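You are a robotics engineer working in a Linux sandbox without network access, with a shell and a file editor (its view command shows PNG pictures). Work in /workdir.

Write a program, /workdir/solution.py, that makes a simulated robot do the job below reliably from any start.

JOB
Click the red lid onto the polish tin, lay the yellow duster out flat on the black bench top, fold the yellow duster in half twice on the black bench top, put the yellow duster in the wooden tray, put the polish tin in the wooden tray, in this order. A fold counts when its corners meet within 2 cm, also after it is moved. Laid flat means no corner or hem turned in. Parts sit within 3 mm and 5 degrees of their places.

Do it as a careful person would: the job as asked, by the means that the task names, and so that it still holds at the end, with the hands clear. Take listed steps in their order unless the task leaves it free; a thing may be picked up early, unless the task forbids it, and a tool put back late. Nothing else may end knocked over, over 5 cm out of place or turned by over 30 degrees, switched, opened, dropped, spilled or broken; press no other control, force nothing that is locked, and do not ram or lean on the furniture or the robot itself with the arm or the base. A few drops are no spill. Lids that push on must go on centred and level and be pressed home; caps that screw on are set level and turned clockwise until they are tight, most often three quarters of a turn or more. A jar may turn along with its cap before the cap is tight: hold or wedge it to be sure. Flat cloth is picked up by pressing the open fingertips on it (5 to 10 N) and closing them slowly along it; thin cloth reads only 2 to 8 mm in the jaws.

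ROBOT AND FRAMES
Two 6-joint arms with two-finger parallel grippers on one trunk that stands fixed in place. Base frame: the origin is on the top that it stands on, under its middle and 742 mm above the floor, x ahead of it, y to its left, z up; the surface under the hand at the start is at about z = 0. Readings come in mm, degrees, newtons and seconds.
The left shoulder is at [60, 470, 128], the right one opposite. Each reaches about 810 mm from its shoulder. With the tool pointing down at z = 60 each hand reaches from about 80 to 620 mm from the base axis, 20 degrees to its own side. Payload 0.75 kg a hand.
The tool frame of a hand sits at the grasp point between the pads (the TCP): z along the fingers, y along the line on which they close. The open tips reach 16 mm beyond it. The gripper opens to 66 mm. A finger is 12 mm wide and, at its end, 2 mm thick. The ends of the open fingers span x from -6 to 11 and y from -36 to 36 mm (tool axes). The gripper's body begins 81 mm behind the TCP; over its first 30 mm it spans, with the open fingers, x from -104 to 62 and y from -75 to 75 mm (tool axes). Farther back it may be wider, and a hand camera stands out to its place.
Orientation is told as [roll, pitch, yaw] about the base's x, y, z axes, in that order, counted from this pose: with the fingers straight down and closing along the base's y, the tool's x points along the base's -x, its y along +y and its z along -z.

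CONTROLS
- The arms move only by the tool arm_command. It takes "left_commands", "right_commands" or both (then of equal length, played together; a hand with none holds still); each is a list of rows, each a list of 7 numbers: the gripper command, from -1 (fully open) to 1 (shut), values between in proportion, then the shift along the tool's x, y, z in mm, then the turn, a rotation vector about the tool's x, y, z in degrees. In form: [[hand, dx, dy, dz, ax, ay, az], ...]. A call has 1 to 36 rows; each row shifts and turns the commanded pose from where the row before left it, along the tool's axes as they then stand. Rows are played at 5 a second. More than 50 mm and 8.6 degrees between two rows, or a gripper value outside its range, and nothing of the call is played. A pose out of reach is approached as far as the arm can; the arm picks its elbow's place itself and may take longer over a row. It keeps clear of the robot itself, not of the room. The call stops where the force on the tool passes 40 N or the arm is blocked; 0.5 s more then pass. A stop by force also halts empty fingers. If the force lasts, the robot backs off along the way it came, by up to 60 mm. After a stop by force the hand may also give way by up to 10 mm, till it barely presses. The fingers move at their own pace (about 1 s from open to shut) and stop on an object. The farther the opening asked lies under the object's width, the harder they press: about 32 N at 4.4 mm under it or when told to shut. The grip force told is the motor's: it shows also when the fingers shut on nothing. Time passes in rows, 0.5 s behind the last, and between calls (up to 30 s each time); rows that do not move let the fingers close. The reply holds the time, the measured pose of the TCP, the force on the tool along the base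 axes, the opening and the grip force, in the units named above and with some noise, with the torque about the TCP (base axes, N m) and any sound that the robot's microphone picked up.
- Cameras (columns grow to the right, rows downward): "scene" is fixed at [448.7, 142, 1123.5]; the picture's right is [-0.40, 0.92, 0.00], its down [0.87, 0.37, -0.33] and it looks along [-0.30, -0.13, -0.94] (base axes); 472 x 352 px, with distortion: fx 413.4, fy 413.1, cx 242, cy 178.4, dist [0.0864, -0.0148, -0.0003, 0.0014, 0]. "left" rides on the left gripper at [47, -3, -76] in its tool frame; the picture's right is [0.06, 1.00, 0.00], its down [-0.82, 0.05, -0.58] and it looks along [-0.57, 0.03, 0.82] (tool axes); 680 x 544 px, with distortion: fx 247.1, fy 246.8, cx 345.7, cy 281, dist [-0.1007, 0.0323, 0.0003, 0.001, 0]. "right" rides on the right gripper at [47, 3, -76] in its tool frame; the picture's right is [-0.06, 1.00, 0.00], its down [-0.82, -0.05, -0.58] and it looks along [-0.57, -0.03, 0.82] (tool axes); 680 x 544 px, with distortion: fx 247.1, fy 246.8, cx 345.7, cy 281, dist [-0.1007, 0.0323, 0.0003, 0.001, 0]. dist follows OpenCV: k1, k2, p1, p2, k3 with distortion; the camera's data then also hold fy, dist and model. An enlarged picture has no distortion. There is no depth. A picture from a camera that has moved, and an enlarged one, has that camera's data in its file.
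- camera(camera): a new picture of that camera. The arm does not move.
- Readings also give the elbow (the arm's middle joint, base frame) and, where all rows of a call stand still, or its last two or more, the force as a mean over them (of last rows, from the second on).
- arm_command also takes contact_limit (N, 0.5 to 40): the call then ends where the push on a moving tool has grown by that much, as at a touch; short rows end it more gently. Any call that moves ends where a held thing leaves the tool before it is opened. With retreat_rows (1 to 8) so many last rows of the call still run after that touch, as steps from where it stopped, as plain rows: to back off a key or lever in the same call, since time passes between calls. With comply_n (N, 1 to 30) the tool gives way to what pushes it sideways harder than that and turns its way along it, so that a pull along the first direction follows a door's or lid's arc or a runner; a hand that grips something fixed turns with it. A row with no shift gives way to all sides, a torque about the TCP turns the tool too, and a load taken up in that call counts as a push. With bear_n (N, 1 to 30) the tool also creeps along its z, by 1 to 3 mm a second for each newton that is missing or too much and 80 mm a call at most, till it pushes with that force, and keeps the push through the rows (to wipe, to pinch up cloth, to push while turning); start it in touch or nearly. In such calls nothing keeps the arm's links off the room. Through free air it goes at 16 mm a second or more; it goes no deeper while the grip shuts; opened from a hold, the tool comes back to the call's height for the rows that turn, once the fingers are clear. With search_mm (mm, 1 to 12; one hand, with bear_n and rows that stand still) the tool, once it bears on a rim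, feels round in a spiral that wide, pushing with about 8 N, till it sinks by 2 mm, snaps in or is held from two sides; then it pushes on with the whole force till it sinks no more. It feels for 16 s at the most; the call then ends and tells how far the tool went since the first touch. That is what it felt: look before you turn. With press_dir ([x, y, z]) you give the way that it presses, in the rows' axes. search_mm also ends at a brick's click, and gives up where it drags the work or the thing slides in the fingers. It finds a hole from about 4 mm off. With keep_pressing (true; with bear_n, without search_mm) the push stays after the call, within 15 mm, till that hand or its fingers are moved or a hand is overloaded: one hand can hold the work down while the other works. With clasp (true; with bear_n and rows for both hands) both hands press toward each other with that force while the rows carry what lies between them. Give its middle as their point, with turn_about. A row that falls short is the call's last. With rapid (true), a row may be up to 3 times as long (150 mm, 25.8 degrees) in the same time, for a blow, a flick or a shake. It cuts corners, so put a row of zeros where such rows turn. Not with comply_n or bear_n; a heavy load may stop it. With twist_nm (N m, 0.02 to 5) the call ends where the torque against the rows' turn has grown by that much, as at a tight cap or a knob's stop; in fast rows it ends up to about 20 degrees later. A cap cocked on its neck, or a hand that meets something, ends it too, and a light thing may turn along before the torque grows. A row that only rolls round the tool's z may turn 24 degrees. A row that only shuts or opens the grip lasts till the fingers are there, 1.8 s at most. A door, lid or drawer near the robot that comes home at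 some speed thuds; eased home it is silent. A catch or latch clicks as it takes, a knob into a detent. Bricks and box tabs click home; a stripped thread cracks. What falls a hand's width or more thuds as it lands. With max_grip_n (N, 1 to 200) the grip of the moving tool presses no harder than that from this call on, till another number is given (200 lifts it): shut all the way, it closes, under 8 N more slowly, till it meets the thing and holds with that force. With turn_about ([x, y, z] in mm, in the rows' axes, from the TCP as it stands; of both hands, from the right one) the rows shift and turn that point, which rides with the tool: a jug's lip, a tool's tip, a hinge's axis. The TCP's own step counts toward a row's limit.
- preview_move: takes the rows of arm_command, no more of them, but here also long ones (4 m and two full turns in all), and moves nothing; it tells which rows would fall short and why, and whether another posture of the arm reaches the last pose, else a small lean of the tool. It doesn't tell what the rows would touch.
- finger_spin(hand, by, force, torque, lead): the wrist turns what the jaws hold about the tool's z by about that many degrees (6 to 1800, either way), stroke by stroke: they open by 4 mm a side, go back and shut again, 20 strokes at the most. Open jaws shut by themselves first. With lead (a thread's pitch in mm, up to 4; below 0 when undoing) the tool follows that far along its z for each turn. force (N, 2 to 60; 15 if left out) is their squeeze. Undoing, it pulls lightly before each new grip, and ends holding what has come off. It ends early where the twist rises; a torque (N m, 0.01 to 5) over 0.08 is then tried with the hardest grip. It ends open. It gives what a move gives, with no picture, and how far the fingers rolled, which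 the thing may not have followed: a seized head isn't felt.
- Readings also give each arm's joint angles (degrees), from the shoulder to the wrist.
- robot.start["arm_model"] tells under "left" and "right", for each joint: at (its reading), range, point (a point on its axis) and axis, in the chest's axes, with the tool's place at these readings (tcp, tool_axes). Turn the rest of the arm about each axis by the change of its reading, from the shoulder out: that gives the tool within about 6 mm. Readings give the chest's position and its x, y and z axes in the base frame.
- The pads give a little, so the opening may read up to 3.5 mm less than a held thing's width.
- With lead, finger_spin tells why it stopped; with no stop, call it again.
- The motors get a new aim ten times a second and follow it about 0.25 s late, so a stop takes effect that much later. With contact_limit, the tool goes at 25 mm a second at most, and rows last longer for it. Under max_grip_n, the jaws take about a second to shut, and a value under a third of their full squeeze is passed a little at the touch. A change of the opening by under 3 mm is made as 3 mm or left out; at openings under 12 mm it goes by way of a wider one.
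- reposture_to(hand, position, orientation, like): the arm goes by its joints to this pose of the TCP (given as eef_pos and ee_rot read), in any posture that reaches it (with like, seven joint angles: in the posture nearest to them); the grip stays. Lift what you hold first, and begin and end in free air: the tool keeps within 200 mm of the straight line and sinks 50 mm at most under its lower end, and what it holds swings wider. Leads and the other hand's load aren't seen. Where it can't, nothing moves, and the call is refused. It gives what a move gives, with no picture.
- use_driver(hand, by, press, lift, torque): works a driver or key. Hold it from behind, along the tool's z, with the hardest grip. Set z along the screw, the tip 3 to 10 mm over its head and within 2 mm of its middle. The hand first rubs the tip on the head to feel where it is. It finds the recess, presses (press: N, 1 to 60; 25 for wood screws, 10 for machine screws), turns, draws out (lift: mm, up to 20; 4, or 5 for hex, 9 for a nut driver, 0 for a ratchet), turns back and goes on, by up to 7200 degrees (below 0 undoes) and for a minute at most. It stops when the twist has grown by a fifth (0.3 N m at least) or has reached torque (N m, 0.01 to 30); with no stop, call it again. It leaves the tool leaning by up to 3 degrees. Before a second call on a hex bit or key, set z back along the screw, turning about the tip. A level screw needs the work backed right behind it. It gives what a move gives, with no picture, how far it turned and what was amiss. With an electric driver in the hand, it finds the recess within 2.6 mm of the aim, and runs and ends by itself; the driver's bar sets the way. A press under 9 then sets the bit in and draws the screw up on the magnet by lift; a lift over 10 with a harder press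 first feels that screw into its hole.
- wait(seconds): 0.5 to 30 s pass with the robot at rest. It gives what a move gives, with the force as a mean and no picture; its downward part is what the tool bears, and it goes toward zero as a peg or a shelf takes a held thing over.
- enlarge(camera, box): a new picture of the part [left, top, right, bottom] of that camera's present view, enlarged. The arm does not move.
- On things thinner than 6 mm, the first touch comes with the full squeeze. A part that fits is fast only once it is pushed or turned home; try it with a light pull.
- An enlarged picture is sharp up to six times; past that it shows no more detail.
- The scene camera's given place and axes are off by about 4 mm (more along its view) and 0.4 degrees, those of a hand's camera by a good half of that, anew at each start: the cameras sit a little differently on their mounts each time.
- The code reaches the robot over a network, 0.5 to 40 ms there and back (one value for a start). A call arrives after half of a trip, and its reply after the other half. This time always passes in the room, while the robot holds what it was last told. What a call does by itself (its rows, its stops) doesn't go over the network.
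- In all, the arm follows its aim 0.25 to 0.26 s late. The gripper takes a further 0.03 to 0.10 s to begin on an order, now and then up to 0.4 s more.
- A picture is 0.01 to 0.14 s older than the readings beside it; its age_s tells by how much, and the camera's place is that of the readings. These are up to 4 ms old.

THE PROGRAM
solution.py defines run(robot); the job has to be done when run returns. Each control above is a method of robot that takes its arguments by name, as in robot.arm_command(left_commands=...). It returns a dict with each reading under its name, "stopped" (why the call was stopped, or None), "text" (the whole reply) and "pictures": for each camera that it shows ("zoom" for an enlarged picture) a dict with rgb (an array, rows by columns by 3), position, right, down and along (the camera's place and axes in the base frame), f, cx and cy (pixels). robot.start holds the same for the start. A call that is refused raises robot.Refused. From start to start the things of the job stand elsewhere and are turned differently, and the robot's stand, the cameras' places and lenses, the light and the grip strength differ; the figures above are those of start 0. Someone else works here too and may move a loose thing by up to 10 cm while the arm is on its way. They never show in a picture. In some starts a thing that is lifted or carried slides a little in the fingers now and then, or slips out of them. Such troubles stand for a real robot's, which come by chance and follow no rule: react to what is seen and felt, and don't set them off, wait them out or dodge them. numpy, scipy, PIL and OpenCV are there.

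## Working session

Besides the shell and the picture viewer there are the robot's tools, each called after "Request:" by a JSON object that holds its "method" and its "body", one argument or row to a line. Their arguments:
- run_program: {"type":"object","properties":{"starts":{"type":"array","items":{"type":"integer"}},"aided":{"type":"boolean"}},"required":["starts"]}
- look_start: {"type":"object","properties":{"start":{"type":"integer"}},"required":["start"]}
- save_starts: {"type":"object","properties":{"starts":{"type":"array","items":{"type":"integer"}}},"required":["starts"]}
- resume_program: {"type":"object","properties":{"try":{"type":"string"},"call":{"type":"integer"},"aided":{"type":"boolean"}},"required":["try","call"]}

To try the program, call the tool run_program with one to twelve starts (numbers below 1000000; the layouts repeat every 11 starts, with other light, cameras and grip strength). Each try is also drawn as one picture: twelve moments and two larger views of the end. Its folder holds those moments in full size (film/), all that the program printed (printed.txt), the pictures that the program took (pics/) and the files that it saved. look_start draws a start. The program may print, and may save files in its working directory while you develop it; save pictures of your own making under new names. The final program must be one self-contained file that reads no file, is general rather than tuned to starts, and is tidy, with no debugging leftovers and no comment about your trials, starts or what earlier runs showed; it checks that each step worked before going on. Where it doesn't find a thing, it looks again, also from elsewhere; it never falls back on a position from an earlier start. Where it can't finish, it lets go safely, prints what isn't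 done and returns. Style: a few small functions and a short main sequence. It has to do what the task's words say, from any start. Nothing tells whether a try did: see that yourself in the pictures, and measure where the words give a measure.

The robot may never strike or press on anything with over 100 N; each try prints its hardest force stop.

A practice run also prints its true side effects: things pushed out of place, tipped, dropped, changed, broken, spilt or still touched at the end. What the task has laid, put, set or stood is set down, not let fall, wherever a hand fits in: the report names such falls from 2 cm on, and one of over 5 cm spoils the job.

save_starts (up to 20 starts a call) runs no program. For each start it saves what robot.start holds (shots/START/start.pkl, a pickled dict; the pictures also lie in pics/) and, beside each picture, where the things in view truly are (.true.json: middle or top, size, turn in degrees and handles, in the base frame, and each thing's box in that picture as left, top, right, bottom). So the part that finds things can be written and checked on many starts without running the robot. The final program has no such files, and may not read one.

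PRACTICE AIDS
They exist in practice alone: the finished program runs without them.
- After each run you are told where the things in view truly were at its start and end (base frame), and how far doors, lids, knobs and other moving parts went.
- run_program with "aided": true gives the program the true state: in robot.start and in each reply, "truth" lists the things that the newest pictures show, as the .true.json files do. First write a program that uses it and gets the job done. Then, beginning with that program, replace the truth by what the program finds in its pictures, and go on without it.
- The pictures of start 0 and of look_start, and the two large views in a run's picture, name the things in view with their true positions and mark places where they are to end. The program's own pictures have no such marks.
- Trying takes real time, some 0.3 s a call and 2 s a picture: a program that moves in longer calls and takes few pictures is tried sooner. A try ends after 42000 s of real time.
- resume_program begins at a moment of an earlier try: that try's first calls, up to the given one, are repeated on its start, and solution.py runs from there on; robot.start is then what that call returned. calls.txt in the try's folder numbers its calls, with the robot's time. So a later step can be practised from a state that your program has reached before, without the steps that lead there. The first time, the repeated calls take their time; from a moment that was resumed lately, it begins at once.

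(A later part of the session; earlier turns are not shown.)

```bash
cd /workdir; cat src/j_edge.py src/k_fold.py src/l_tray.py src/m_main.py
```

```text
# ---------------------------------------------------------------- taking the duster by its faces, at the bench's front

LIP = 24.0  # how far the duster is slid over the front, so that a finger gets under it
# The way of that finger's tip: how far beyond the front, how high, and the opening.
SHOVEL = (36, 60, 66), (36, -25, 66), (9, -25, 66), (12, -10, 66), (11, 2, 66), (5, 11, 66), (4, 10, 44), (3, 9, 22), (3, 8, 0)
# Its way when a hem is let go: how far ahead, how much higher, the share of the hand's tilt, and the opening.
RELEASE = (-1, 3, 0.9, 22), (-6, 21, 0.6, 28), (-8, 77, 0, 28)
Station = namedtuple("Station", "tip way tilt opening", defaults=[0.0])  # of a hand's front fingertip, tilted outward along a way


def find_front(rig):
    """The x at which the dark bench ends ahead of the robot; None if it does not end within easy reach."""
    picture, grid = rig.look_at(vec(400, 0, 0), 110), Map((400, 0), 60, 0.5)
    shade, bare = grid.draw(picture, np.float32(picture["rgb"].min(2)), np.float32(~coloured(picture, *YELLOW)))
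    rise = np.diff(gaussian_filter1d(np.median(shade * bare + 50 * (1 - bare), axis=0), 3))
    edge = grid.place((rise.argmax() + 0.5, grid.size / 2))
    return min(edge[0], on_level(picture, project(picture, edge), -28)[0, 0]) if rise.max() > 3 else None


def crossings(points, spot, line):
    """Where a line through a spot inside the outline enters and leaves it."""
    ahead, close = (points - spot) @ line, np.abs((points - spot) @ np.cross(line, Z)) < 12
    return [spot + np.median(np.append(ahead[close & (ahead * sign > 0)], 0)) * line for sign in (-1, 1)]


def side_toward(points, way):
    """The way in which that side of a rectangular outline faces which is turned most nearly to a given way."""
    box = frame(points)
    return max(unit(box - np.roll(box, 1, 0)), key=lambda normal: normal @ way)


def slide(rig, hand, start, goal, twist=0.0):
    """Press the open fingers on the folded duster and slide it to a goal, turning it by an angle. True if that could be done."""
    yaw, steps = outward(hand, goal) - twist / 2, int(max(norm(goal - start) / 12, abs(twist) / 7)) + 2
    paths = ([touching(start + share * (goal - start) + 4 * Z, aim(yaw + share * twist, lean)) for share in np.r_[0, 0, 0, 0, np.linspace(0, 1, steps), 1]]
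             for lean in (0, 8, 16, 24, 32))
    path = first(path for path in paths if reachable(hand, *path[0]) and reachable(hand, *path[-1]))
    if path is None:
        return False
    hover(rig, {hand: raised(path[0], 8)}, WIDEST, 6)
    there = undisturbed(rig)
    if there:
        rig.move({hand: [path[0]]}, pace=8)
        landed, press = at(rig.pose(hand)[0] - path[0][0], 0), pressing(rig, [hand], 5)
        rig.nudge({hand: path}, keep_pressing=True, **press)
        point, rot = rig.pose(hand)
        rig.nudge({hand: [(point, rot)] + [(at(path[-1][0] + landed, point[2]), rot)] * 2}, **press)
    rig.lift([hand], 60)
    return there


def swivel(rig, spots, middle, goal, twist):
    """Press the shut fingers of both hands on their spots, and turn the duster by an angle while its middle goes to a goal. True if that could be done."""
    shares, paths = np.r_[0, 0, 0, np.linspace(0, 1, 5 + int(abs(twist) * norm(spots[rig.near] - middle) / 700)), 1], {}
    for hand, spot in spots.items():
        fences = [(middle + share * (goal - middle), (1 + 0.015 * share) * turn(share * twist * Z) @ (spot - middle)) for share in shares]
        options = ([touching(sum(fence), aim(yaw + (share - 0.5) * twist, lean, outward(hand, sum(fence)))) for share, fence in zip(shares, fences)]
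                   for lean in LEANS for yaw in outward(hand, spot) + vec(0, 45, -45))
        paths[hand] = first(path for path in options if all(has_room(*pose, fence) and reachable(hand, *pose) for pose, fence in zip(path, fences)))
    done = all(paths.values()) and press_on(rig, {hand: Pull(path[0], None) for hand, path in paths.items()})
    if done:
        rig.nudge(paths, bear_n=4)
        rig.lift(paths, 60)
    return done


def bring_to_front(rig, points, way, length, lane=None):
    """Slide the folded duster till the side that faces along a way juts out over the front, at y = lane if given. Its outline, or None.

    What juts out sags, so it is reckoned from the opposite side and the duster's length.
    """
    for leeway in (1, 1, 1, 1, 1.3, 1.6, 2):
        way, middle = side_toward(points, way), frame(points).mean(0)
        edge, twist = crossings(points, middle, way)[0] + length * way, -bearing(way)
        goal = vec(rig.front + LIP, middle[1] if lane is None else lane, 0)
        if max(abs(edge[0] - goal[0]) / 4.5, abs(edge[1] - goal[1]) / 12, abs(twist) / 3.5) < leeway:
            return points
        behind = max(78, edge[0] - rig.front + 50)
        if slide(rig, rig.near, edge - behind * way, goal - behind * X, twist):
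            way = X
        points = survey(rig, 6)
    return None


def holds_at_front(rig, points, insets):
    """For each hand, the place on the bench's front where it takes the duster, so far from its sides (far hand first)."""
    way, holds = side_toward(points, X), {}
    inner = crossings(points, frame(points).mean(0), way)[1] - 32 * way
    for hand, inset in zip((rig.far, rig.near), insets):
        out = np.cross(Z, way) * side(hand)
        spot = crossings(points, inner, out)[1] - inset * out
        holds[hand] = spot + (rig.front - spot[0]) / way[0] * way
    return holds


def shovelling(hold, tilt):
    return [Station(hold + vec(beyond, 0, z), X, tilt, opening) for beyond, z, opening in SHOVEL]


def letting_go(last):
    return [Station(last.tip + ahead * last.way + z * Z, last.way, share * last.tilt, opening) for ahead, z, share, opening in RELEASE]


def posed(hand, station, lean):
    """The pose and opening of a hand at a station, where it leans away from the other hand."""
    rot = turn(station.tilt * np.cross(Z, station.way)) @ aim(bearing(station.way) - 90 * side(hand) * np.sign(station.way[0]), lean)
    return *tipped(station.tip - station.opening / 2 * rot[:, 1] * np.sign(rot[:, 1] @ station.way), rot), station.opening


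def within_reach(hand, point, rot):
    """Whether a pose is reached with the wrist bent, and neither close to the shoulder nor at full stretch."""
    wrist = point - TOOL * rot[:, 2] - SHOULDER[hand]
    return norm(wrist[:2]) > 105 and norm(wrist) < 598 and has_room(point, rot) and reachable(hand, point, rot) and inverse(hand, point, rot)[4] > 14


def lean_pairs(courses):
    """The pairs of leans with which the hands can pass their stations side by side."""
    leans = [[lean for lean in range(11, 49, 2) if all(within_reach(hand, *posed(hand, station, lean)[:2]) for station in courses[hand])] for hand in HANDS]
    apart = norm(courses["left"][0].tip - courses["right"][0].tip)
    return [vec(*pair) for pair in product(*leans) if apart + sum(97 * np.sin(a) - 104 * np.cos(a) for a in np.radians(pair)) > 19]


def part(plans, start, stop=None):
    return {hand: poses[start:stop] for hand, poses in plans.items()}


def plan_courses(courses, middle):
    """The poses in which both hands pass their stations; None if they cannot. Their leans may change a little at the middle station."""
    options = [(a, b) for a, b in product(lean_pairs(part(courses, 0, middle)), lean_pairs(part(courses, middle))) if np.abs(a - b).max() < 15]
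    if not options:
        return None
    before, after = min(options, key=lambda option: np.abs(option[0] - option[1]).sum() + np.max(option) + 0.1 * np.sum(option))
    return {hand: [posed(hand, station, (before if k < middle else after)[i]) for k, station in enumerate(courses[hand])] for i, hand in enumerate(HANDS)}


def take_by_faces(rig, plans, thinnest):
    """Bring a finger of each hand up under the jutting duster, and shut the hands. True if both hold it; else they let go again.

    The far hand is at the duster's corners: where its jaws read less than `thinnest`, it has missed a layer.
    A finger that is stopped on its way has met the bench, whose front is then taken to be farther out.
    """
    rig.swing({hand: poses[0] for hand, poses in plans.items()})
    rig.move(part(plans, 1, 2), pace=20, ease=True)
    rig.settle({hand: poses[1] for hand, poses in plans.items()})
    if undisturbed(rig):
        if rig.move(part(plans, 2, 3), pace=10) and rig.move(part(plans, 3, 6), pace=6, contact_limit=24):
            rig.move(part(plans, 6, len(SHOVEL)), pace=6, rest=2)
            if holds_cloth(rig, rig.near) and rig.width(rig.far) > thinnest:
                return True
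        else:
            rig.front += 3
    rig.move({hand: [(rig.pose(hand)[0] + vec(4, 0, 0), rig.pose(hand)[1], 30)] * 2 + [poses[1], poses[0]] for hand, poses in plans.items()}, pace=14)
    return False


# ---------------------------------------------------------------- folding the duster

# The way of the fingertips that lay one end of the strip on the other: the share of the way, how high, and the hands' tilt.
ARC = (0.12, 46, 30), (0.32, 104, 16), (0.52, 140, 4), (0.68, 126, -8), (0.84, 88, -18), (0.96, 38, -18), (1, 18, -18)


def fold(rig, ends, insets, way, crease, drag, pinch, lean=0, stretch=0, tilt=0, dip=0):
    """Pinch the cloth's middle line near both ends (far hand first), lift it so that the halves hang together, and lay them along a way.

    The crease comes to lie at the given place, once the loose ends have been drawn straight over a length `drag`.
    """
    line = unit(ends[1] - ends[0])
    ahead = np.cross(line, Z) * np.sign(np.cross(line, Z) @ (way + 0.5 * X))
    drape = Drape(sum(ends) / 2, ahead, wrap(bearing(way) - bearing(ahead)), crease - (SIDE / 2 + drag) * way, SIDE / 2, drag, dip=dip)
    spots = {rig.far: ends[0] + insets[0] * line, rig.near: ends[1] - insets[1] * line}
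    plans = {hand: first(plan_hand(hand, drape._replace(tilt=share * tilt), spot, bearing(ahead), yaw, pinch.opening, stretch, lean=lean)
                         for share in (1, 0.5, 0) for yaw in yaws_for(hand, spot, bearing(ahead))) for hand, spot in spots.items()}
    return all(plans.values()) and lift_and_lay(rig, plans, pinch)


def fold_once(rig, points, wider):
    """Fold the flat duster into a strip. Where the bench's front is in reach, its hems are drawn up over that."""
    s, pairs = side(rig.near), by_hand(rig, squared(points))
    middle, line = sum(pairs.values()).mean(0) / 2, unit(pairs[rig.near].mean(0) - pairs[rig.far].mean(0))
    way, crease, drag, dip = (-X, vec(rig.front - 240, 175 * s, 0), 100, 30) if rig.front else (-s * Y, vec(BACK + SIDE / 2, 13 * s, 0), 50, 0)
    return fold(rig, crossings(points, middle, line), (9, 9), way, crease, drag, Pinch(47 + wider, 10), tilt=28, dip=dip)


def fold_again(rig, points, wider):
    """Fold the strip into a square whose new crease faces the robot. The middle line stands square on the strip's open edge."""
    s, (a, b) = side(rig.near), by_hand(rig, corners(points))[rig.near]
    line = unit(np.cross(a - b, Z)) * np.sign(np.cross(a - b, Z)[1] * s)
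    ends = crossings(points, (a + b) / 2 - SIDE / 4 * line, line)
    return fold(rig, ends, (10, 14), -X, vec(170, 68 * s, 0), 165, Pinch(46 + wider, 21, 28, layers=(FOUR_LAYERS[0], np.inf)), lean=30, stretch=-4, tilt=12)


def turn_strip(rig, points, wider):
    """Swivel the strip, which lies across the bench, so that its near end comes to the front and its open side faces the tray."""
    s, middle = side(rig.near), frame(points).mean(0)
    along = side_toward(points, s * Y)
    arm = (100 + wider) * along + 25 * side_toward(points, X)
    return swivel(rig, {rig.near: middle + arm, rig.far: middle - arm}, middle, vec(rig.front + LIP - SIDE / 2 - 9, 75 * s, 0), -bearing(along))


def turn_over(rig, points, wider):
    """Take the strip's front end by its faces and lay it on the rear end. True if both hands held it."""
    points = bring_to_front(rig, points, X, SIDE - wider / 2)
    if points is None:
        return False
    way, holds = side_toward(points, X), holds_at_front(rig, points, (23, 18))

    def course(hold, tilt, steepest):
        start, rear = hold + 7 * X, crossings(points, hold - 100 * way, way)[0]
        end = rear + (SIDE + 6 - (start - rear) @ way) * way + 3 * side(rig.far) * Y
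        arc = [Station(start + share * (end - start) + z * Z, way, max(angle, steepest)) for share, z, angle in ARC]
        return shovelling(hold, tilt) + arc + letting_go(arc[-1])

    plans = first(plan_courses({hand: course(hold, tilt, steepest) for hand, hold in holds.items()}, len(SHOVEL) + 2)
                  for tilt in (45, 40, 35) for steepest in (-18, -12, -6))
    if not (plans and take_by_faces(rig, plans, TWO_LAYERS)):
        return False
    follow(rig, part(plans, len(SHOVEL), -len(RELEASE)), 16)
    rig.settle({hand: poses[-len(RELEASE) - 1] for hand, poses in plans.items()}, 2.5, 1)
    rig.move(part(plans, -len(RELEASE)), pace=12)
    return True


def is_strip(points, slack=0):
    return is_folded(points, SIDE, SIDE / 2, slack)


def lies_across(points, slack=0):
    return is_strip(points, slack) and np.ptp(points[:, 1]) > np.ptp(points[:, 0]) - 60


def is_packet(points, slack=0):
    return is_folded(points, SIDE / 2, SIDE / 2, slack)


def fold_twice(rig, points):
    """Make both folds, trying again where the hands have left the duster as it was. Its outline, or None if a fold went wrong."""
    second = [(turn_strip, lies_across, is_strip), (turn_over, is_strip, is_packet)] if rig.front else [(fold_again, is_strip, is_packet)]
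    for step, before, after in [(fold_once, is_flat, is_strip), *second]:
        for wider in (0, 4, 8, 2):
            step(rig, points, wider)
            points = survey(rig, 6)
            if not before(points, 12):
                break
        if not after(points):
            return None
    return points


# ---------------------------------------------------------------- the tray

FLOOR, INNER = 6.0, vec(153, 113)  # the height of the tray's floor, and half its inner length and width
Tray = namedtuple("Tray", "middle length across")  # `length` points ahead, `across` away from where the duster is folded
Berth = namedtuple("Berth", "middle way run_up")  # where the duster is laid, along which way, and how much earlier it touches down
SCOOP, BITE = Pinch(52, 9, 14, layers=FOUR_LAYERS, gap=20), 36.0  # the folded duster is held so far from its last crease
# The way of the fingertips that hold it, on the bench and then in the tray: how far ahead, how high, the hands' tilt, the share of the run-up.
ASCENT = (SCOOP.opening / 2, 7, 6, 0), (0, 45, 6, 0), (-14, 110, 6, 0), (-20, 170, 10, 0)
DESCENT = (-169, 166, 20, 1), (-169, 142, 20, 1), (-139, 118, 20, 1), (-109, 103, 20, 1), (-73, 76, 16, 0.5), (-36, 41, 10, 0), (-12, 18, 6, 0), (0, 12, 3, 0)
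LEAVING = (12, 12, 0, 0), (25, 12, 0, 0), (28, 30, 0, 0), (28, 90, 0, 0)


def locate_tray(rig):
    park(rig)
    middle, angle = search(rig, find_tray, "tray")
    length = heading(angle) * np.sign(heading(angle)[0])
    return Tray(middle, length, np.cross(length, Z) * side(rig.near))


def room_in(tray, points):
    """How far the outermost of the points lies inside the tray's walls."""
    return (INNER - np.abs((points - tray.middle) @ np.column_stack([tray.length, tray.across]))).min()


def plan_carrier(hand, hold, middle, crease, berth, lean):
    """The poses in which a hand gathers up its end of the crease, rises, lays the duster in a berth and leaves; None if it cannot."""
    end = berth.middle + turn(wrap(bearing(berth.way) - bearing(crease)) * Z) @ (hold - middle)
    poses = [reaching(hand, place + (ahead - share * berth.run_up) * way + z * Z, yaw, (yaw,), (lean,), None, tilt * np.cross(Z, way))
             for place, way, course in ((hold, crease, ASCENT), (end, berth.way, DESCENT + LEAVING))
             for yaw in [bearing(way) + 90 * side(hand)] for ahead, z, tilt, share in course]
    if not all(poses) or min(norm((backed(pose, TOOL)[0] - SHOULDER[hand])[:2]) for pose in poses) < 105:
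        return None
    return Plan(poses[0], poses[1:len(ASCENT) + 1], poses[len(ASCENT) + 1:-4], [(*pose, width) for pose, width in zip(poses[-4:], (30, 56, 56, 56))])


def plan_carry(rig, points, crease, berths, deeper):
    """The poses in which both hands take the folded duster by its last crease to one of the berths, leaning as evenly as they can."""
    holds, middle = {}, frame(points).mean(0)
    for hand, inset in ((rig.far, 16 + deeper / 4), (rig.near, 23 + deeper / 2)):
        out = np.cross(crease, Z) * side(hand)
        edge = crossings(points, crossings(points, middle, crease)[1] - 32 * crease, out)[1]
        holds[hand] = crossings(points, edge - 35 * out, crease)[1] + (35 - inset) * out - (BITE + deeper) * crease
    plans = ({hand: plan_carrier(hand, holds[hand], middle, crease, berth, lean if hand == rig.near else 62 + deeper / 2 - lean) for hand in HANDS}
             for lean in range(32, 52, 3) for berth in berths)
    return first(plan for plan in plans if all(plan.values()))


def berths_in(rig, tray):
    """Berths that leave one end of the tray free. Where the tray stands far back, the loose ends are drawn in over its front rim."""
    places = ((50, 36), (60, 30)) if tray.middle[0] < 110 else ((20, 0), (-20, 0))
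    return [Berth(at(tray.middle + along * tray.length - aside * tray.across, FLOOR), turn(angle * side(rig.near) * Z) @ -tray.length, run_up)
            for along, run_up in places for aside, angle in ((0, 0), (10, 0), (5, 6), (20, 0), (13, 6), (0, -6), (6, 12))]


def lane_beside(rig, tray):
    """The y at which the folded duster lies at the bench's front: as far toward the tray as leaves room between them."""
    square = [vec(rig.front + LIP - behind, aside, 0) for behind in range(0, 157, 26) for aside in (-78, 78)]
    return next(y for y in np.arange(30, -400, -5) * side(rig.far) if max(room_in(tray, point + y * Y) for point in square) < -28)


# The way of the fingertips that hold the hems: how far ahead of where they take it, or short of where they leave it, how high, and their tilt.
HOIST = (-5, 50, 32), (-40, 120, 14), (-70, 176, 0)
LOWER = (160, 172, -10), (160, 148, -10), (135, 124, -13), (105, 103, -16), (70, 76, -18), (34, 41, -20), (12, 20, -20), (0, 13, -20)


def places_in(rig, tray):
    """Places for the folded duster that leave one end of the tray free and the hands clear of the other, each with the way it is laid."""
    ways = sorted(product((-38, -22, 22, 34), (1, -1)), key=lambda way: abs(tray.middle[0] + way[0] - 180) + 50 * (way[0] * way[1] > 30) - 8 * way[1])
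    return [(at(tray.middle + along * tray.length - aside * tray.across, FLOOR), sign * turn(angle * side(rig.near) * Z) @ tray.length)
            for aside, angle in ((0, 0), (12, 0), (5, 7), (5, -7), (20, 0), (5, 13), (5, -13)) for along, sign in ways]


def carry_by_faces(rig, points, tray, attempt):
    """Take the folded duster by the hems that jut out over the front, and lay it in the tray. True if both hands held it."""
    facing, middle, holds = side_toward(points, X), frame(points).mean(0), holds_at_front(rig, points, (29 + 3 * attempt, 19))

    def course(hold, place, way, tilt, share):
        ahead, aside = np.array([facing, np.cross(Z, facing)]) @ (hold + 7 * X - middle)
        end = place + ahead * way + aside * np.cross(Z, way) * np.sign(way[0])
        up = [Station(hold + vec(beyond, 0, z), X, angle) for beyond, z, angle in HOIST]
        down = [Station(end - short * way + z * Z, -way, share * angle) for short, z, angle in LOWER]
        past_trunk = down[0]._replace(tip=down[0].tip + max(0, 170 - place[0] + 100 * way[0]) * X)
        return shovelling(hold, tilt) + up + [past_trunk] + down + letting_go(down[-1])

    hung = len(SHOVEL) + len(HOIST)
    plans = first(plan_courses({hand: course(hold, *place, tilt, share) for hand, hold in holds.items()}, hung)
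                  for tilt, share in ((45, 1), (45, 0.5), (38, 0.7), (35, 0.2)) for place in places_in(rig, tray))
    if not (plans and take_by_faces(rig, plans, ALL_LAYERS)):
        return False
    follow(rig, part(plans, len(SHOVEL), hung + 2), 28, rest=3)
    follow(rig, part(plans, hung + 2, -len(RELEASE)), 24)
    rig.move(part(plans, -len(RELEASE)), pace=12)
    return True


def put_in_tray(rig, points):
    """Lay the folded duster into the tray with both hands. True if it lies there, still folded."""
    held = side_toward(points, side(rig.far) * Y if rig.front else -X)
    length = norm(np.subtract(*crossings(points, frame(points).mean(0), held)))
    for attempt in range(7):
        tray, middle, held = locate_tray(rig), frame(points).mean(0), side_toward(points, held)
        if room_in(tray, points) > -3:
            return True
        if room_in(tray, middle) > 30:
            slide(rig, rig.far, at(middle, FLOOR), at(tray.middle + 22 * tray.length, FLOOR))
        elif rig.front:
            if (jutting := bring_to_front(rig, points, held, length, lane_beside(rig, tray))) is not None:
                held = X
                carry_by_faces(rig, jutting, locate_tray(rig), attempt)
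        elif plans := plan_carry(rig, points, held, berths_in(rig, tray), 4 * (attempt % 3)):
            lift_and_lay(rig, plans, SCOOP, middle)
        else:
            slide(rig, rig.near, middle, vec(250, 70 * side(rig.near), 0))
        points = survey(rig, 10)
        if not is_packet(points, 6):
            break
    return False


def pack_tin(rig):
    """Stand the tin in the free end of the tray; the near hand first passes it to where the far one can reach it."""
    for _ in range(8):
        tray, tin, points = locate_tray(rig), find_tin(rig), survey(rig, 10)
        if room_in(tray, tin) > 22:
            return
        if norm((tin - SHOULDER[rig.far])[:2]) < 565:
            places = [tray.middle + along * tray.length + across * tray.across for along in (-108, 108) for across in (-45, 0, 45)]
            move_tin(rig, rig.far, tin, at(min(places, key=lambda place: depth(points, place)), FLOOR), 44)
        else:
            move_tin(rig, rig.near, tin, vec(260, 25 * side(rig.near), 0), 12)
    raise Trouble("the tin is not in the tray")


# ---------------------------------------------------------------- the job

def pack_duster(rig):
    """Lay the duster out, fold it twice and put it in the tray, beginning anew wherever the folds are spoilt."""
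    clear_bench(rig)
    while True:
        packet = fold_twice(rig, lay_out(rig))
        if packet is not None and put_in_tray(rig, packet):
            return


def give_up(rig):
    """Bring whatever is held down to the bench, and let go of it."""
    for hand in HANDS:
        point, rot = rig.pose(hand)
        if rig.opening[hand] == 0 and holds_cloth(rig, hand):
            rig.move({hand: [(at(point, TIP + 3), rot)]}, pace=8, contact_limit=8)
            rig.grip([hand], WIDEST)


STEPS = (("the lid is not on the tin", close_tin),
         ("the duster is not folded and in the tray", pack_duster),
         ("the tin is not in the tray", pack_tin))


def run(robot):
    rig, left = Rig(robot), list(STEPS)
    try:
        get_ready(rig)
        while left:
            left[0][1](rig)
            left.pop(0)
    except (Trouble, robot.Refused) as trouble:
        print(f"Stopped, as {trouble}:", "; ".join(name for name, _ in left))
        give_up(rig)
    park(rig)
```

```bash
cd /workdir; cat src/a_geometry.py src/b_calib.py
```

```text
"""Close the polish tin, lay the duster out, fold it twice and put both in the tray.

Lengths are in mm, angles in degrees and places in the base frame, with the bench top at z = 0.
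A pose is a pair (point, rotation matrix) of a hand's tool.
"""
from collections import namedtuple
from itertools import count, permutations, product

import cv2
import numpy as np
from scipy.ndimage import gaussian_filter1d, maximum_filter1d
from scipy.optimize import least_squares
from scipy.spatial.transform import Rotation

HANDS = ("left", "right")
SHOULDER = {"left": np.array([60.0, 470, 128]), "right": np.array([60.0, -470, 128])}
UPPER_ARM, FOREARM, TOOL = np.array([60.0, 0, 300]), np.array([0.0, 0, 300]), 200.0
JOINT_LOW, JOINT_HIGH = (-165, -95, 36, -165, -95, -160), (165, 66, 168, 165, 118, 160)
X, Y, Z = np.eye(3)
FINGERS_DOWN = np.diag([-1.0, 1, -1])
FLANGE = np.array([[0.0, 0, 1], [0, 1, 0], [-1, 0, 0]])
TIP = 16.0  # the fingertips reach this far beyond the tool point
WIDEST = 66.0
BODY = np.array([(x, y, z) for x in (-104, -62, -20, 20, 62) for y in (-75, -38, 0, 38, 75) for z in (-81, -130)], float)


class Trouble(Exception):
    """A step cannot be finished."""


# ---------------------------------------------------------------- geometry

def vec(*values):
    return np.array(values, float)


def norm(v):
    return np.linalg.norm(v, axis=-1)


def unit(v):
    return v / norm(v)[..., None]


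def at(point, z):
    """The point's place on the bench, at height z."""
    return vec(point[0], point[1], z)


def turn(rotation_vector):
    return cv2.Rodrigues(np.radians(np.asarray(rotation_vector, float)))[0]


def turn_between(a, b):
    """Rotation vector from orientation a to b, in the axes of a."""
    return Rotation.from_matrix(a.T @ b).as_rotvec(degrees=True)


def bearing(v):
    return np.degrees(np.arctan2(v[1], v[0]))


def heading(angle):
    return turn(angle * Z) @ X


def wrap(angle):
    return (angle + 180) % 360 - 180


def aim(yaw, tilt=0.0, toward=None):
    """Fingers down with the camera looking along `yaw`, then leaned to point `toward` a bearing."""
    toward = yaw if toward is None else toward
    return turn(-tilt * heading(toward + 90)) @ turn(yaw * Z) @ FINGERS_DOWN


def outward(hand, point):
    return bearing(at(point, 0) - SHOULDER[hand])


def other(hand):
    return "left" if hand == "right" else "right"


def forward(hand, q):
    """Tool pose for the six joint angles."""
    waist = turn(q[0] * Z)
    fore = waist @ turn((q[1] + q[2]) * Y)
    wrist = SHOULDER[hand] + waist @ turn(q[1] * Y) @ UPPER_ARM + fore @ FOREARM
    rot = fore @ turn(-90 * Y) @ turn(q[3] * X) @ turn(q[4] * Y) @ turn(q[5] * X) @ FLANGE
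    return wrist + TOOL * rot[:, 2], rot


def inverse(hand, point, rot, roll=0.0):
    """Joint angles for a tool pose, in the wrist posture whose forearm roll is nearest to `roll`."""
    wrist = point - TOOL * rot[:, 2] - SHOULDER[hand]
    reach, upper, lower = norm(wrist[:2]), norm(UPPER_ARM), norm(FOREARM)
    spread = (upper ** 2 + wrist @ wrist - lower ** 2) / (2 * upper * norm(wrist))
    lean = np.arctan2(reach, wrist[2]) - np.arccos(np.clip(spread, -1, 1))
    fore = np.degrees(np.arctan2(reach - upper * np.sin(lean), wrist[2] - upper * np.cos(lean)))
    shoulder = np.degrees(lean - np.arctan2(UPPER_ARM[0], UPPER_ARM[2]))
    w = (turn(bearing(wrist) * Z) @ turn((fore - 90) * Y)).T @ rot @ FLANGE.T
    a, c = np.degrees(np.arctan2(w[1, 0], -w[2, 0])), np.degrees(np.arctan2(w[0, 1], w[0, 2]))
    b = np.degrees(np.arccos(np.clip(w[0, 0], -1, 1)))
    if abs(wrap(a - roll)) > 90:
        a, b, c = wrap(a + 180), -b, wrap(c + 180)
    return vec(bearing(wrist), shoulder, fore - shoulder, a, b, c)


def reachable(hand, point, rot):
    q = inverse(hand, point, rot)
    return bool(np.all(q > JOINT_LOW) and np.all(q < JOINT_HIGH))


def fingertips(pose):
    return pose[0] + TIP * pose[1][:, 2]


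def tipped(tip, rot):
    return tip - TIP * rot[:, 2], rot


def touching(spot, rot):
    """The pose in which the lowest part of the fingertips is at a spot."""
    lean = at(rot[:, 2], 0)
    return tipped(spot + 18 * lean + 12 * norm(lean) * Z, rot)


def backed(pose, way):
    return pose[0] - way * pose[1][:, 2], pose[1]


def raised(pose, way):
    return pose[0] + way * Z, pose[1]


def has_room(point, rot, fence=None):
    """Whether the gripper's body is clear of the leaning trunk, and in front of a plane (point, normal) if one is given."""
    body = point + BODY @ rot.T
    clear = norm(body[:, :2] + np.outer(0.24 * (body[:, 2] - 50), X[:2])).min() > 42
    return clear and (fence is None or ((body - fence[0]) @ unit(fence[1])).min() > 5)


def reaching(hand, spot, yaw, towards=(), leans=range(0, 80, 4), fence=None, tilt=np.zeros(3)):
    """The pose that touches a spot, leaned toward one of the bearings no more than the arm needs; None if there is none."""
    for lean in leans:
        for toward in (towards or [outward(hand, spot)])[:None if lean else 1]:
            pose = touching(spot, turn(tilt) @ aim(yaw, lean, toward))
            if has_room(*pose, fence) and reachable(hand, *pose):
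                return pose
    return None


# ---------------------------------------------------------------- pictures

def lens(picture):
    matrix = np.array([[picture["f"], 0, picture["cx"]], [0, picture.get("fy", picture["f"]), picture["cy"]], [0, 0, 1]])
    return matrix, np.asarray(picture.get("dist", np.zeros(5)), float)


def camera_axes(picture):
    return np.column_stack([picture["right"], picture["down"], picture["along"]])


def placed(picture, position, axes):
    return {**picture, "position": position, "right": axes[:, 0], "down": axes[:, 1], "along": axes[:, 2]}


def project(picture, points):
    """Pixels of points; those beside or behind the camera fall far outside the picture."""
    local = (np.reshape(points, (-1, 3)) - picture["position"]) @ camera_axes(picture)
    matrix, (k1, k2, p1, p2, k3) = lens(picture)
    ahead = local[:, 2] > 0.4 * norm(local)
    x, y = (local[:, :2] / np.where(ahead, local[:, 2], 1)[:, None]).T
    r2 = x * x + y * y
    k = 1 + r2 * (k1 + r2 * (k2 + r2 * k3))
    bent = np.column_stack([x * k + 2 * p1 * x * y + p2 * (r2 + 2 * x * x), y * k + p1 * (r2 + 2 * y * y) + 2 * p2 * x * y])
    return np.where(ahead[:, None], bent * matrix.diagonal()[:2] + matrix[:2, 2], -1e4)


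def rays(picture, pixels):
    pixels = np.reshape(pixels, (-1, 1, 2)).astype(float)
    flat = cv2.undistortPointsIter(pixels, *lens(picture), None, None, (3, 40, 1e-6))[:, 0]
    return unit(np.column_stack([flat, np.ones(len(flat))]) @ camera_axes(picture).T)


def on_level(picture, pixels, z=0.0):
    """Where the pixels' rays meet the level plane at height z."""
    ways = rays(picture, pixels)
    return picture["position"] + ways * ((z - picture["position"][2]) / np.minimum(ways[:, 2:], -1e-3))


class Map:
    """A square grid on the bench, into which pictures are drawn as seen from straight above."""

    def __init__(self, middle, half, step):
        self.origin, self.step = np.asarray(middle[:2]) - half, step
        self.size = int(2 * half / step)
        self.places = self.place(np.stack(np.meshgrid(range(self.size), range(self.size)), -1))

    def place(self, cells, z=0.0):
        flat = self.origin + np.asarray(cells, float) * self.step
        return np.concatenate([flat, np.full_like(flat[..., :1], z)], -1)

    def cell(self, points):
        return (np.asarray(points)[..., :2] - self.origin) / self.step

    def draw(self, picture, *layers, z=0.0):
        pixels = project(picture, self.places + z * Z).reshape(self.size, self.size, 2).astype(np.float32)
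        return [cv2.remap(layer, pixels, None, cv2.INTER_LINEAR) for layer in layers]


def blur(image, sigma):
    return cv2.GaussianBlur(np.asarray(image, np.float32), (0, 0), sigma)


def disc(radius):
    return cv2.getStructuringElement(cv2.MORPH_ELLIPSE, (2 * int(radius) + 1,) * 2)


def patches(mask, least=1):
    """The connected parts of a mask with at least so many pixels, the largest first."""
    total, labels, stats, _ = cv2.connectedComponentsWithStats(mask.astype(np.uint8))
    return [labels == i for i in sorted(range(1, total), key=lambda i: -stats[i, 4]) if stats[i, 4] >= least]


def outline(mask):
    contours = cv2.findContours(mask.astype(np.uint8), cv2.RETR_EXTERNAL, cv2.CHAIN_APPROX_NONE)[0]
    return max(contours, key=len)[:, 0].astype(float)


def past_fingers(picture):
    """Mask of the pixels that the open fingers leave free; all of them for the scene camera."""
    height, width = picture["rgb"].shape[:2]
    if picture["camera"] == "scene":
        return np.ones((height, width), np.uint8)
    rim = [(-1.8, -1.6), (1.8, -1.6), (1.8, -0.12), (1.1, -0.1), (0.3, -0.31), (0.24, -0.08), (0.55, 0.82), (0.68, 1.3),
           (-0.68, 1.3), (-0.57, 0.82), (-0.24, -0.08), (-0.29, -0.31), (-1.15, -0.14), (-1.8, -0.15)]
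    matrix = lens(picture)[0]
    return cv2.fillPoly(np.zeros((height, width), np.uint8), [np.int32(rim * matrix.diagonal()[:2] + matrix[:2, 2])], 1)


# ---------------------------------------------------------------- calibration

class Calibration:
    """What lies between the readings and the truth: joint zeros, sag, arm bases and camera mounts."""

    ARM = vec(1.5, 1, 1.5, 4, 3, 2, 0.5, 0.5, 0.5, 10, 10, 10, 0.5, 0.5, 1.5, 1.5, 1.5, 0.2, 0.2, 0.2)
    SCENE = vec(4, 4, 6, 0.4, 0.4, 0.4)
    COUNT = 2 * len(ARM) + len(SCENE)

    def __init__(self, values=None):
        self.values = np.zeros(self.COUNT) if values is None else values
        left, right, scene = np.split(self.values * np.r_[self.ARM, self.ARM, self.SCENE], [len(self.ARM), 2 * len(self.ARM)])
        self.arm = {hand: np.split(errors, [6, 9, 12, 14]) for hand, errors in zip(HANDS, (left, right))}
        self.mount = {"scene": scene, **{hand: self.arm[hand][4] for hand in HANDS}}

    def joint_error(self, hand, q):
        zeros, sag = self.arm[hand][:2]
        upper, fore, tool = np.sin(np.radians([q[1] + 11, q[1] + q[2], q[1] + q[2] + q[4]]))
        return zeros + vec(0, sag[0] * (upper + fore), sag[1] * fore, 0, sag[2] * tool, 0)

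    def true_pose(self, hand, q):
        """Where the tool is when its joints read q."""
        point, rot = forward(hand, q + self.joint_error(hand, q))
        shift, lean = self.arm[hand][2], turn([*self.arm[hand][3], 0])
        return SHOULDER[hand] + shift + lean @ (point - SHOULDER[hand]), lean @ rot

    def joints_for(self, hand, point, rot, roll=0.0):
        """What the joints must read for the tool to be at this pose."""
        shift, lean = self.arm[hand][2], turn([*self.arm[hand][3], 0])
        q = inverse(hand, SHOULDER[hand] + lean.T @ (point - shift - SHOULDER[hand]), lean.T @ rot, roll)
        return q - self.joint_error(hand, q)

    def correct(self, picture):
        """The picture with its camera's true place and axes."""
        camera, (position, axes) = picture["camera"], picture["mount"]
        position, axes = position + self.mount[camera][:3], turn(self.mount[camera][3:]) @ axes
        if camera == "scene":
            return placed(picture, position, axes)
        point, rot = self.true_pose(camera, picture["joints"])
        return placed(picture, point + rot @ position, rot @ axes)


def bench_grain(picture, grid):
    """The bench top's faint scratches and smudges on the grid, and the mask of where they show."""
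    rgb = blur(picture["rgb"], 0.7)
    top = rgb.max(2)
    plain = (top - rgb.min(2) < 0.4 * top + 4) & (top > 12) & (top < 170)
    shade, seen = grid.draw(picture, np.log(rgb.mean(2) + 5), plain * np.float32(past_fingers(picture)))
    sharp = norm(grid.places - picture["position"]) ** 2 < 3.5 * picture["position"][2] * picture["f"]
    smooth = cv2.morphologyEx(shade, cv2.MORPH_GRADIENT, disc(2)) < 0.3
    parts = patches(cv2.erode(np.uint8((seen > 0.99) & sharp & smooth), disc(2)), 1500)
    mask = np.float32(sum(parts, np.zeros(shade.shape)))

    def mean(image, sigma):
        return blur(image * mask, sigma) / (blur(mask, sigma) + 1e-6)

    grain = (mean(shade, 0.9) - mean(shade, 5)) * mask
    return np.clip(grain / np.sqrt(mean(grain ** 2, 10) + 0.004 ** 2), -3, 3), mask


def match_grain(first, second, search, half=16):
    """Rows (x1, y1, x2, y2) of grid cells that show the same spot in two views."""
    (grain, mask), (target, target_mask) = first, second
    size = (2 * half + 1,) * 2
    shared = (cv2.blur(mask, size) > 0.85) & (cv2.blur(target_mask, size) > 0.5)
    energy = np.pad(cv2.boxFilter(target ** 2, -1, size, normalize=False), search + half) + 100
    grain, target, pairs = np.pad(grain, search + half), np.pad(target, search + half), []
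    for y, x in np.argwhere(shared[::16, ::16]) * 16 + search + half:
        patch = grain[y - half:y + half + 1, x - half:x + half + 1]
        window = target[y - half - search:y + half + search + 1, x - half - search:x + half + search + 1]
        score = cv2.matchTemplate(window, patch, cv2.TM_CCORR)
        score /= np.sqrt((patch ** 2).sum() * energy[y - search:y + search + 1, x - search:x + search + 1] + 1e-6)
        v, u = np.unravel_index(score.argmax(), score.shape)
        if score[v, u] > 0.4 and 0 < min(u, v) and max(u, v) < 2 * search:
            fine = [(a - c) / (2 * (a - 2 * b + c)) for a, b, c in (score[v, u - 1:u + 2], score[v - 1:v + 2, u])]
            pairs.append(vec(x, y, x + u - search + fine[0], y + v - search + fine[1]) - search - half)
    if len(pairs) >= 6:
        pairs = np.array(pairs)
        warp, good = cv2.estimateAffine2D(pairs[:, :2].copy(), pairs[:, 2:].copy(), ransacReprojThreshold=2.5)
        if warp is not None and good.sum() >= 6 and np.abs(warp[:, :2] - np.eye(2)).max() < 0.3:
            return pairs[good[:, 0] > 0]
    return np.zeros((0, 4))


def shared_spots(pictures, grid, search):
    """For each spot of the bench that two pictures share: both their numbers and rays (camera axes)."""
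    grains = [bench_grain(picture, grid) for picture in pictures]
    numbers, ways = [np.zeros((0, 2), int)], [np.zeros((0, 2, 3))]
    for i, j in zip(*np.triu_indices(len(pictures), 1)):
        pairs = match_grain(grains[i], grains[j], search)
        pairs = pairs[::1 + len(pairs) // 40]
        numbers.append(np.tile((i, j), (len(pairs), 1)))
        ways.append(np.stack([(grid.place(cells) - pictures[k]["position"]) @ camera_axes(pictures[k])
                              for k, cells in ((i, pairs[:, :2]), (j, pairs[:, 2:]))], 1))
    return np.concatenate(numbers), np.concatenate(ways)


def fit_calibration(pictures, middle):
    """The calibration under which all pictures agree on the bench, and how many spots each camera shares."""
    calibration, grid = Calibration(), Map(middle, 330, 1.5)
    heights = vec(*(picture["position"][2] for picture in pictures))
    postures = [(picture["camera"], picture["joints"]) for picture in pictures if picture["camera"] in HANDS]
    read = np.array([forward(*posture)[0] for posture in postures])

    def gaps(trial):
        views = [trial.correct(picture) for picture in pictures]
        origin = np.array([view["position"] for view in views])[numbers]
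        way = np.einsum("nkij,nkj->nki", np.array([camera_axes(view) for view in views])[numbers], ways)
        spot = origin[..., :2] - way[..., :2] * origin[..., 2:] / way[..., 2:]
        return (spot[:, 0] - spot[:, 1]) * (heights[numbers] / origin[..., 2]).mean(1, keepdims=True)

    def misfit(values, scale):
        trial = Calibration(values)
        gap = gaps(trial)
        drift = np.array([trial.true_pose(*posture)[0] for posture in postures]) - read
        return np.r_[(0.5 * gap / np.sqrt(1 + norm(gap)[:, None] / scale)).ravel(), drift.ravel() / 10, values]

    for search in (44, 24, 8):
        numbers, ways = shared_spots([calibration.correct(picture) for picture in pictures], grid, search)
        calibration = Calibration(least_squares(misfit, calibration.values, args=(search / 16,), max_nfev=12).x)
    agreeing = [pictures[k]["camera"] for k in numbers[norm(gaps(calibration)) < 2].ravel()]
    return calibration, {camera: agreeing.count(camera) for camera in (*HANDS, "scene")}
```

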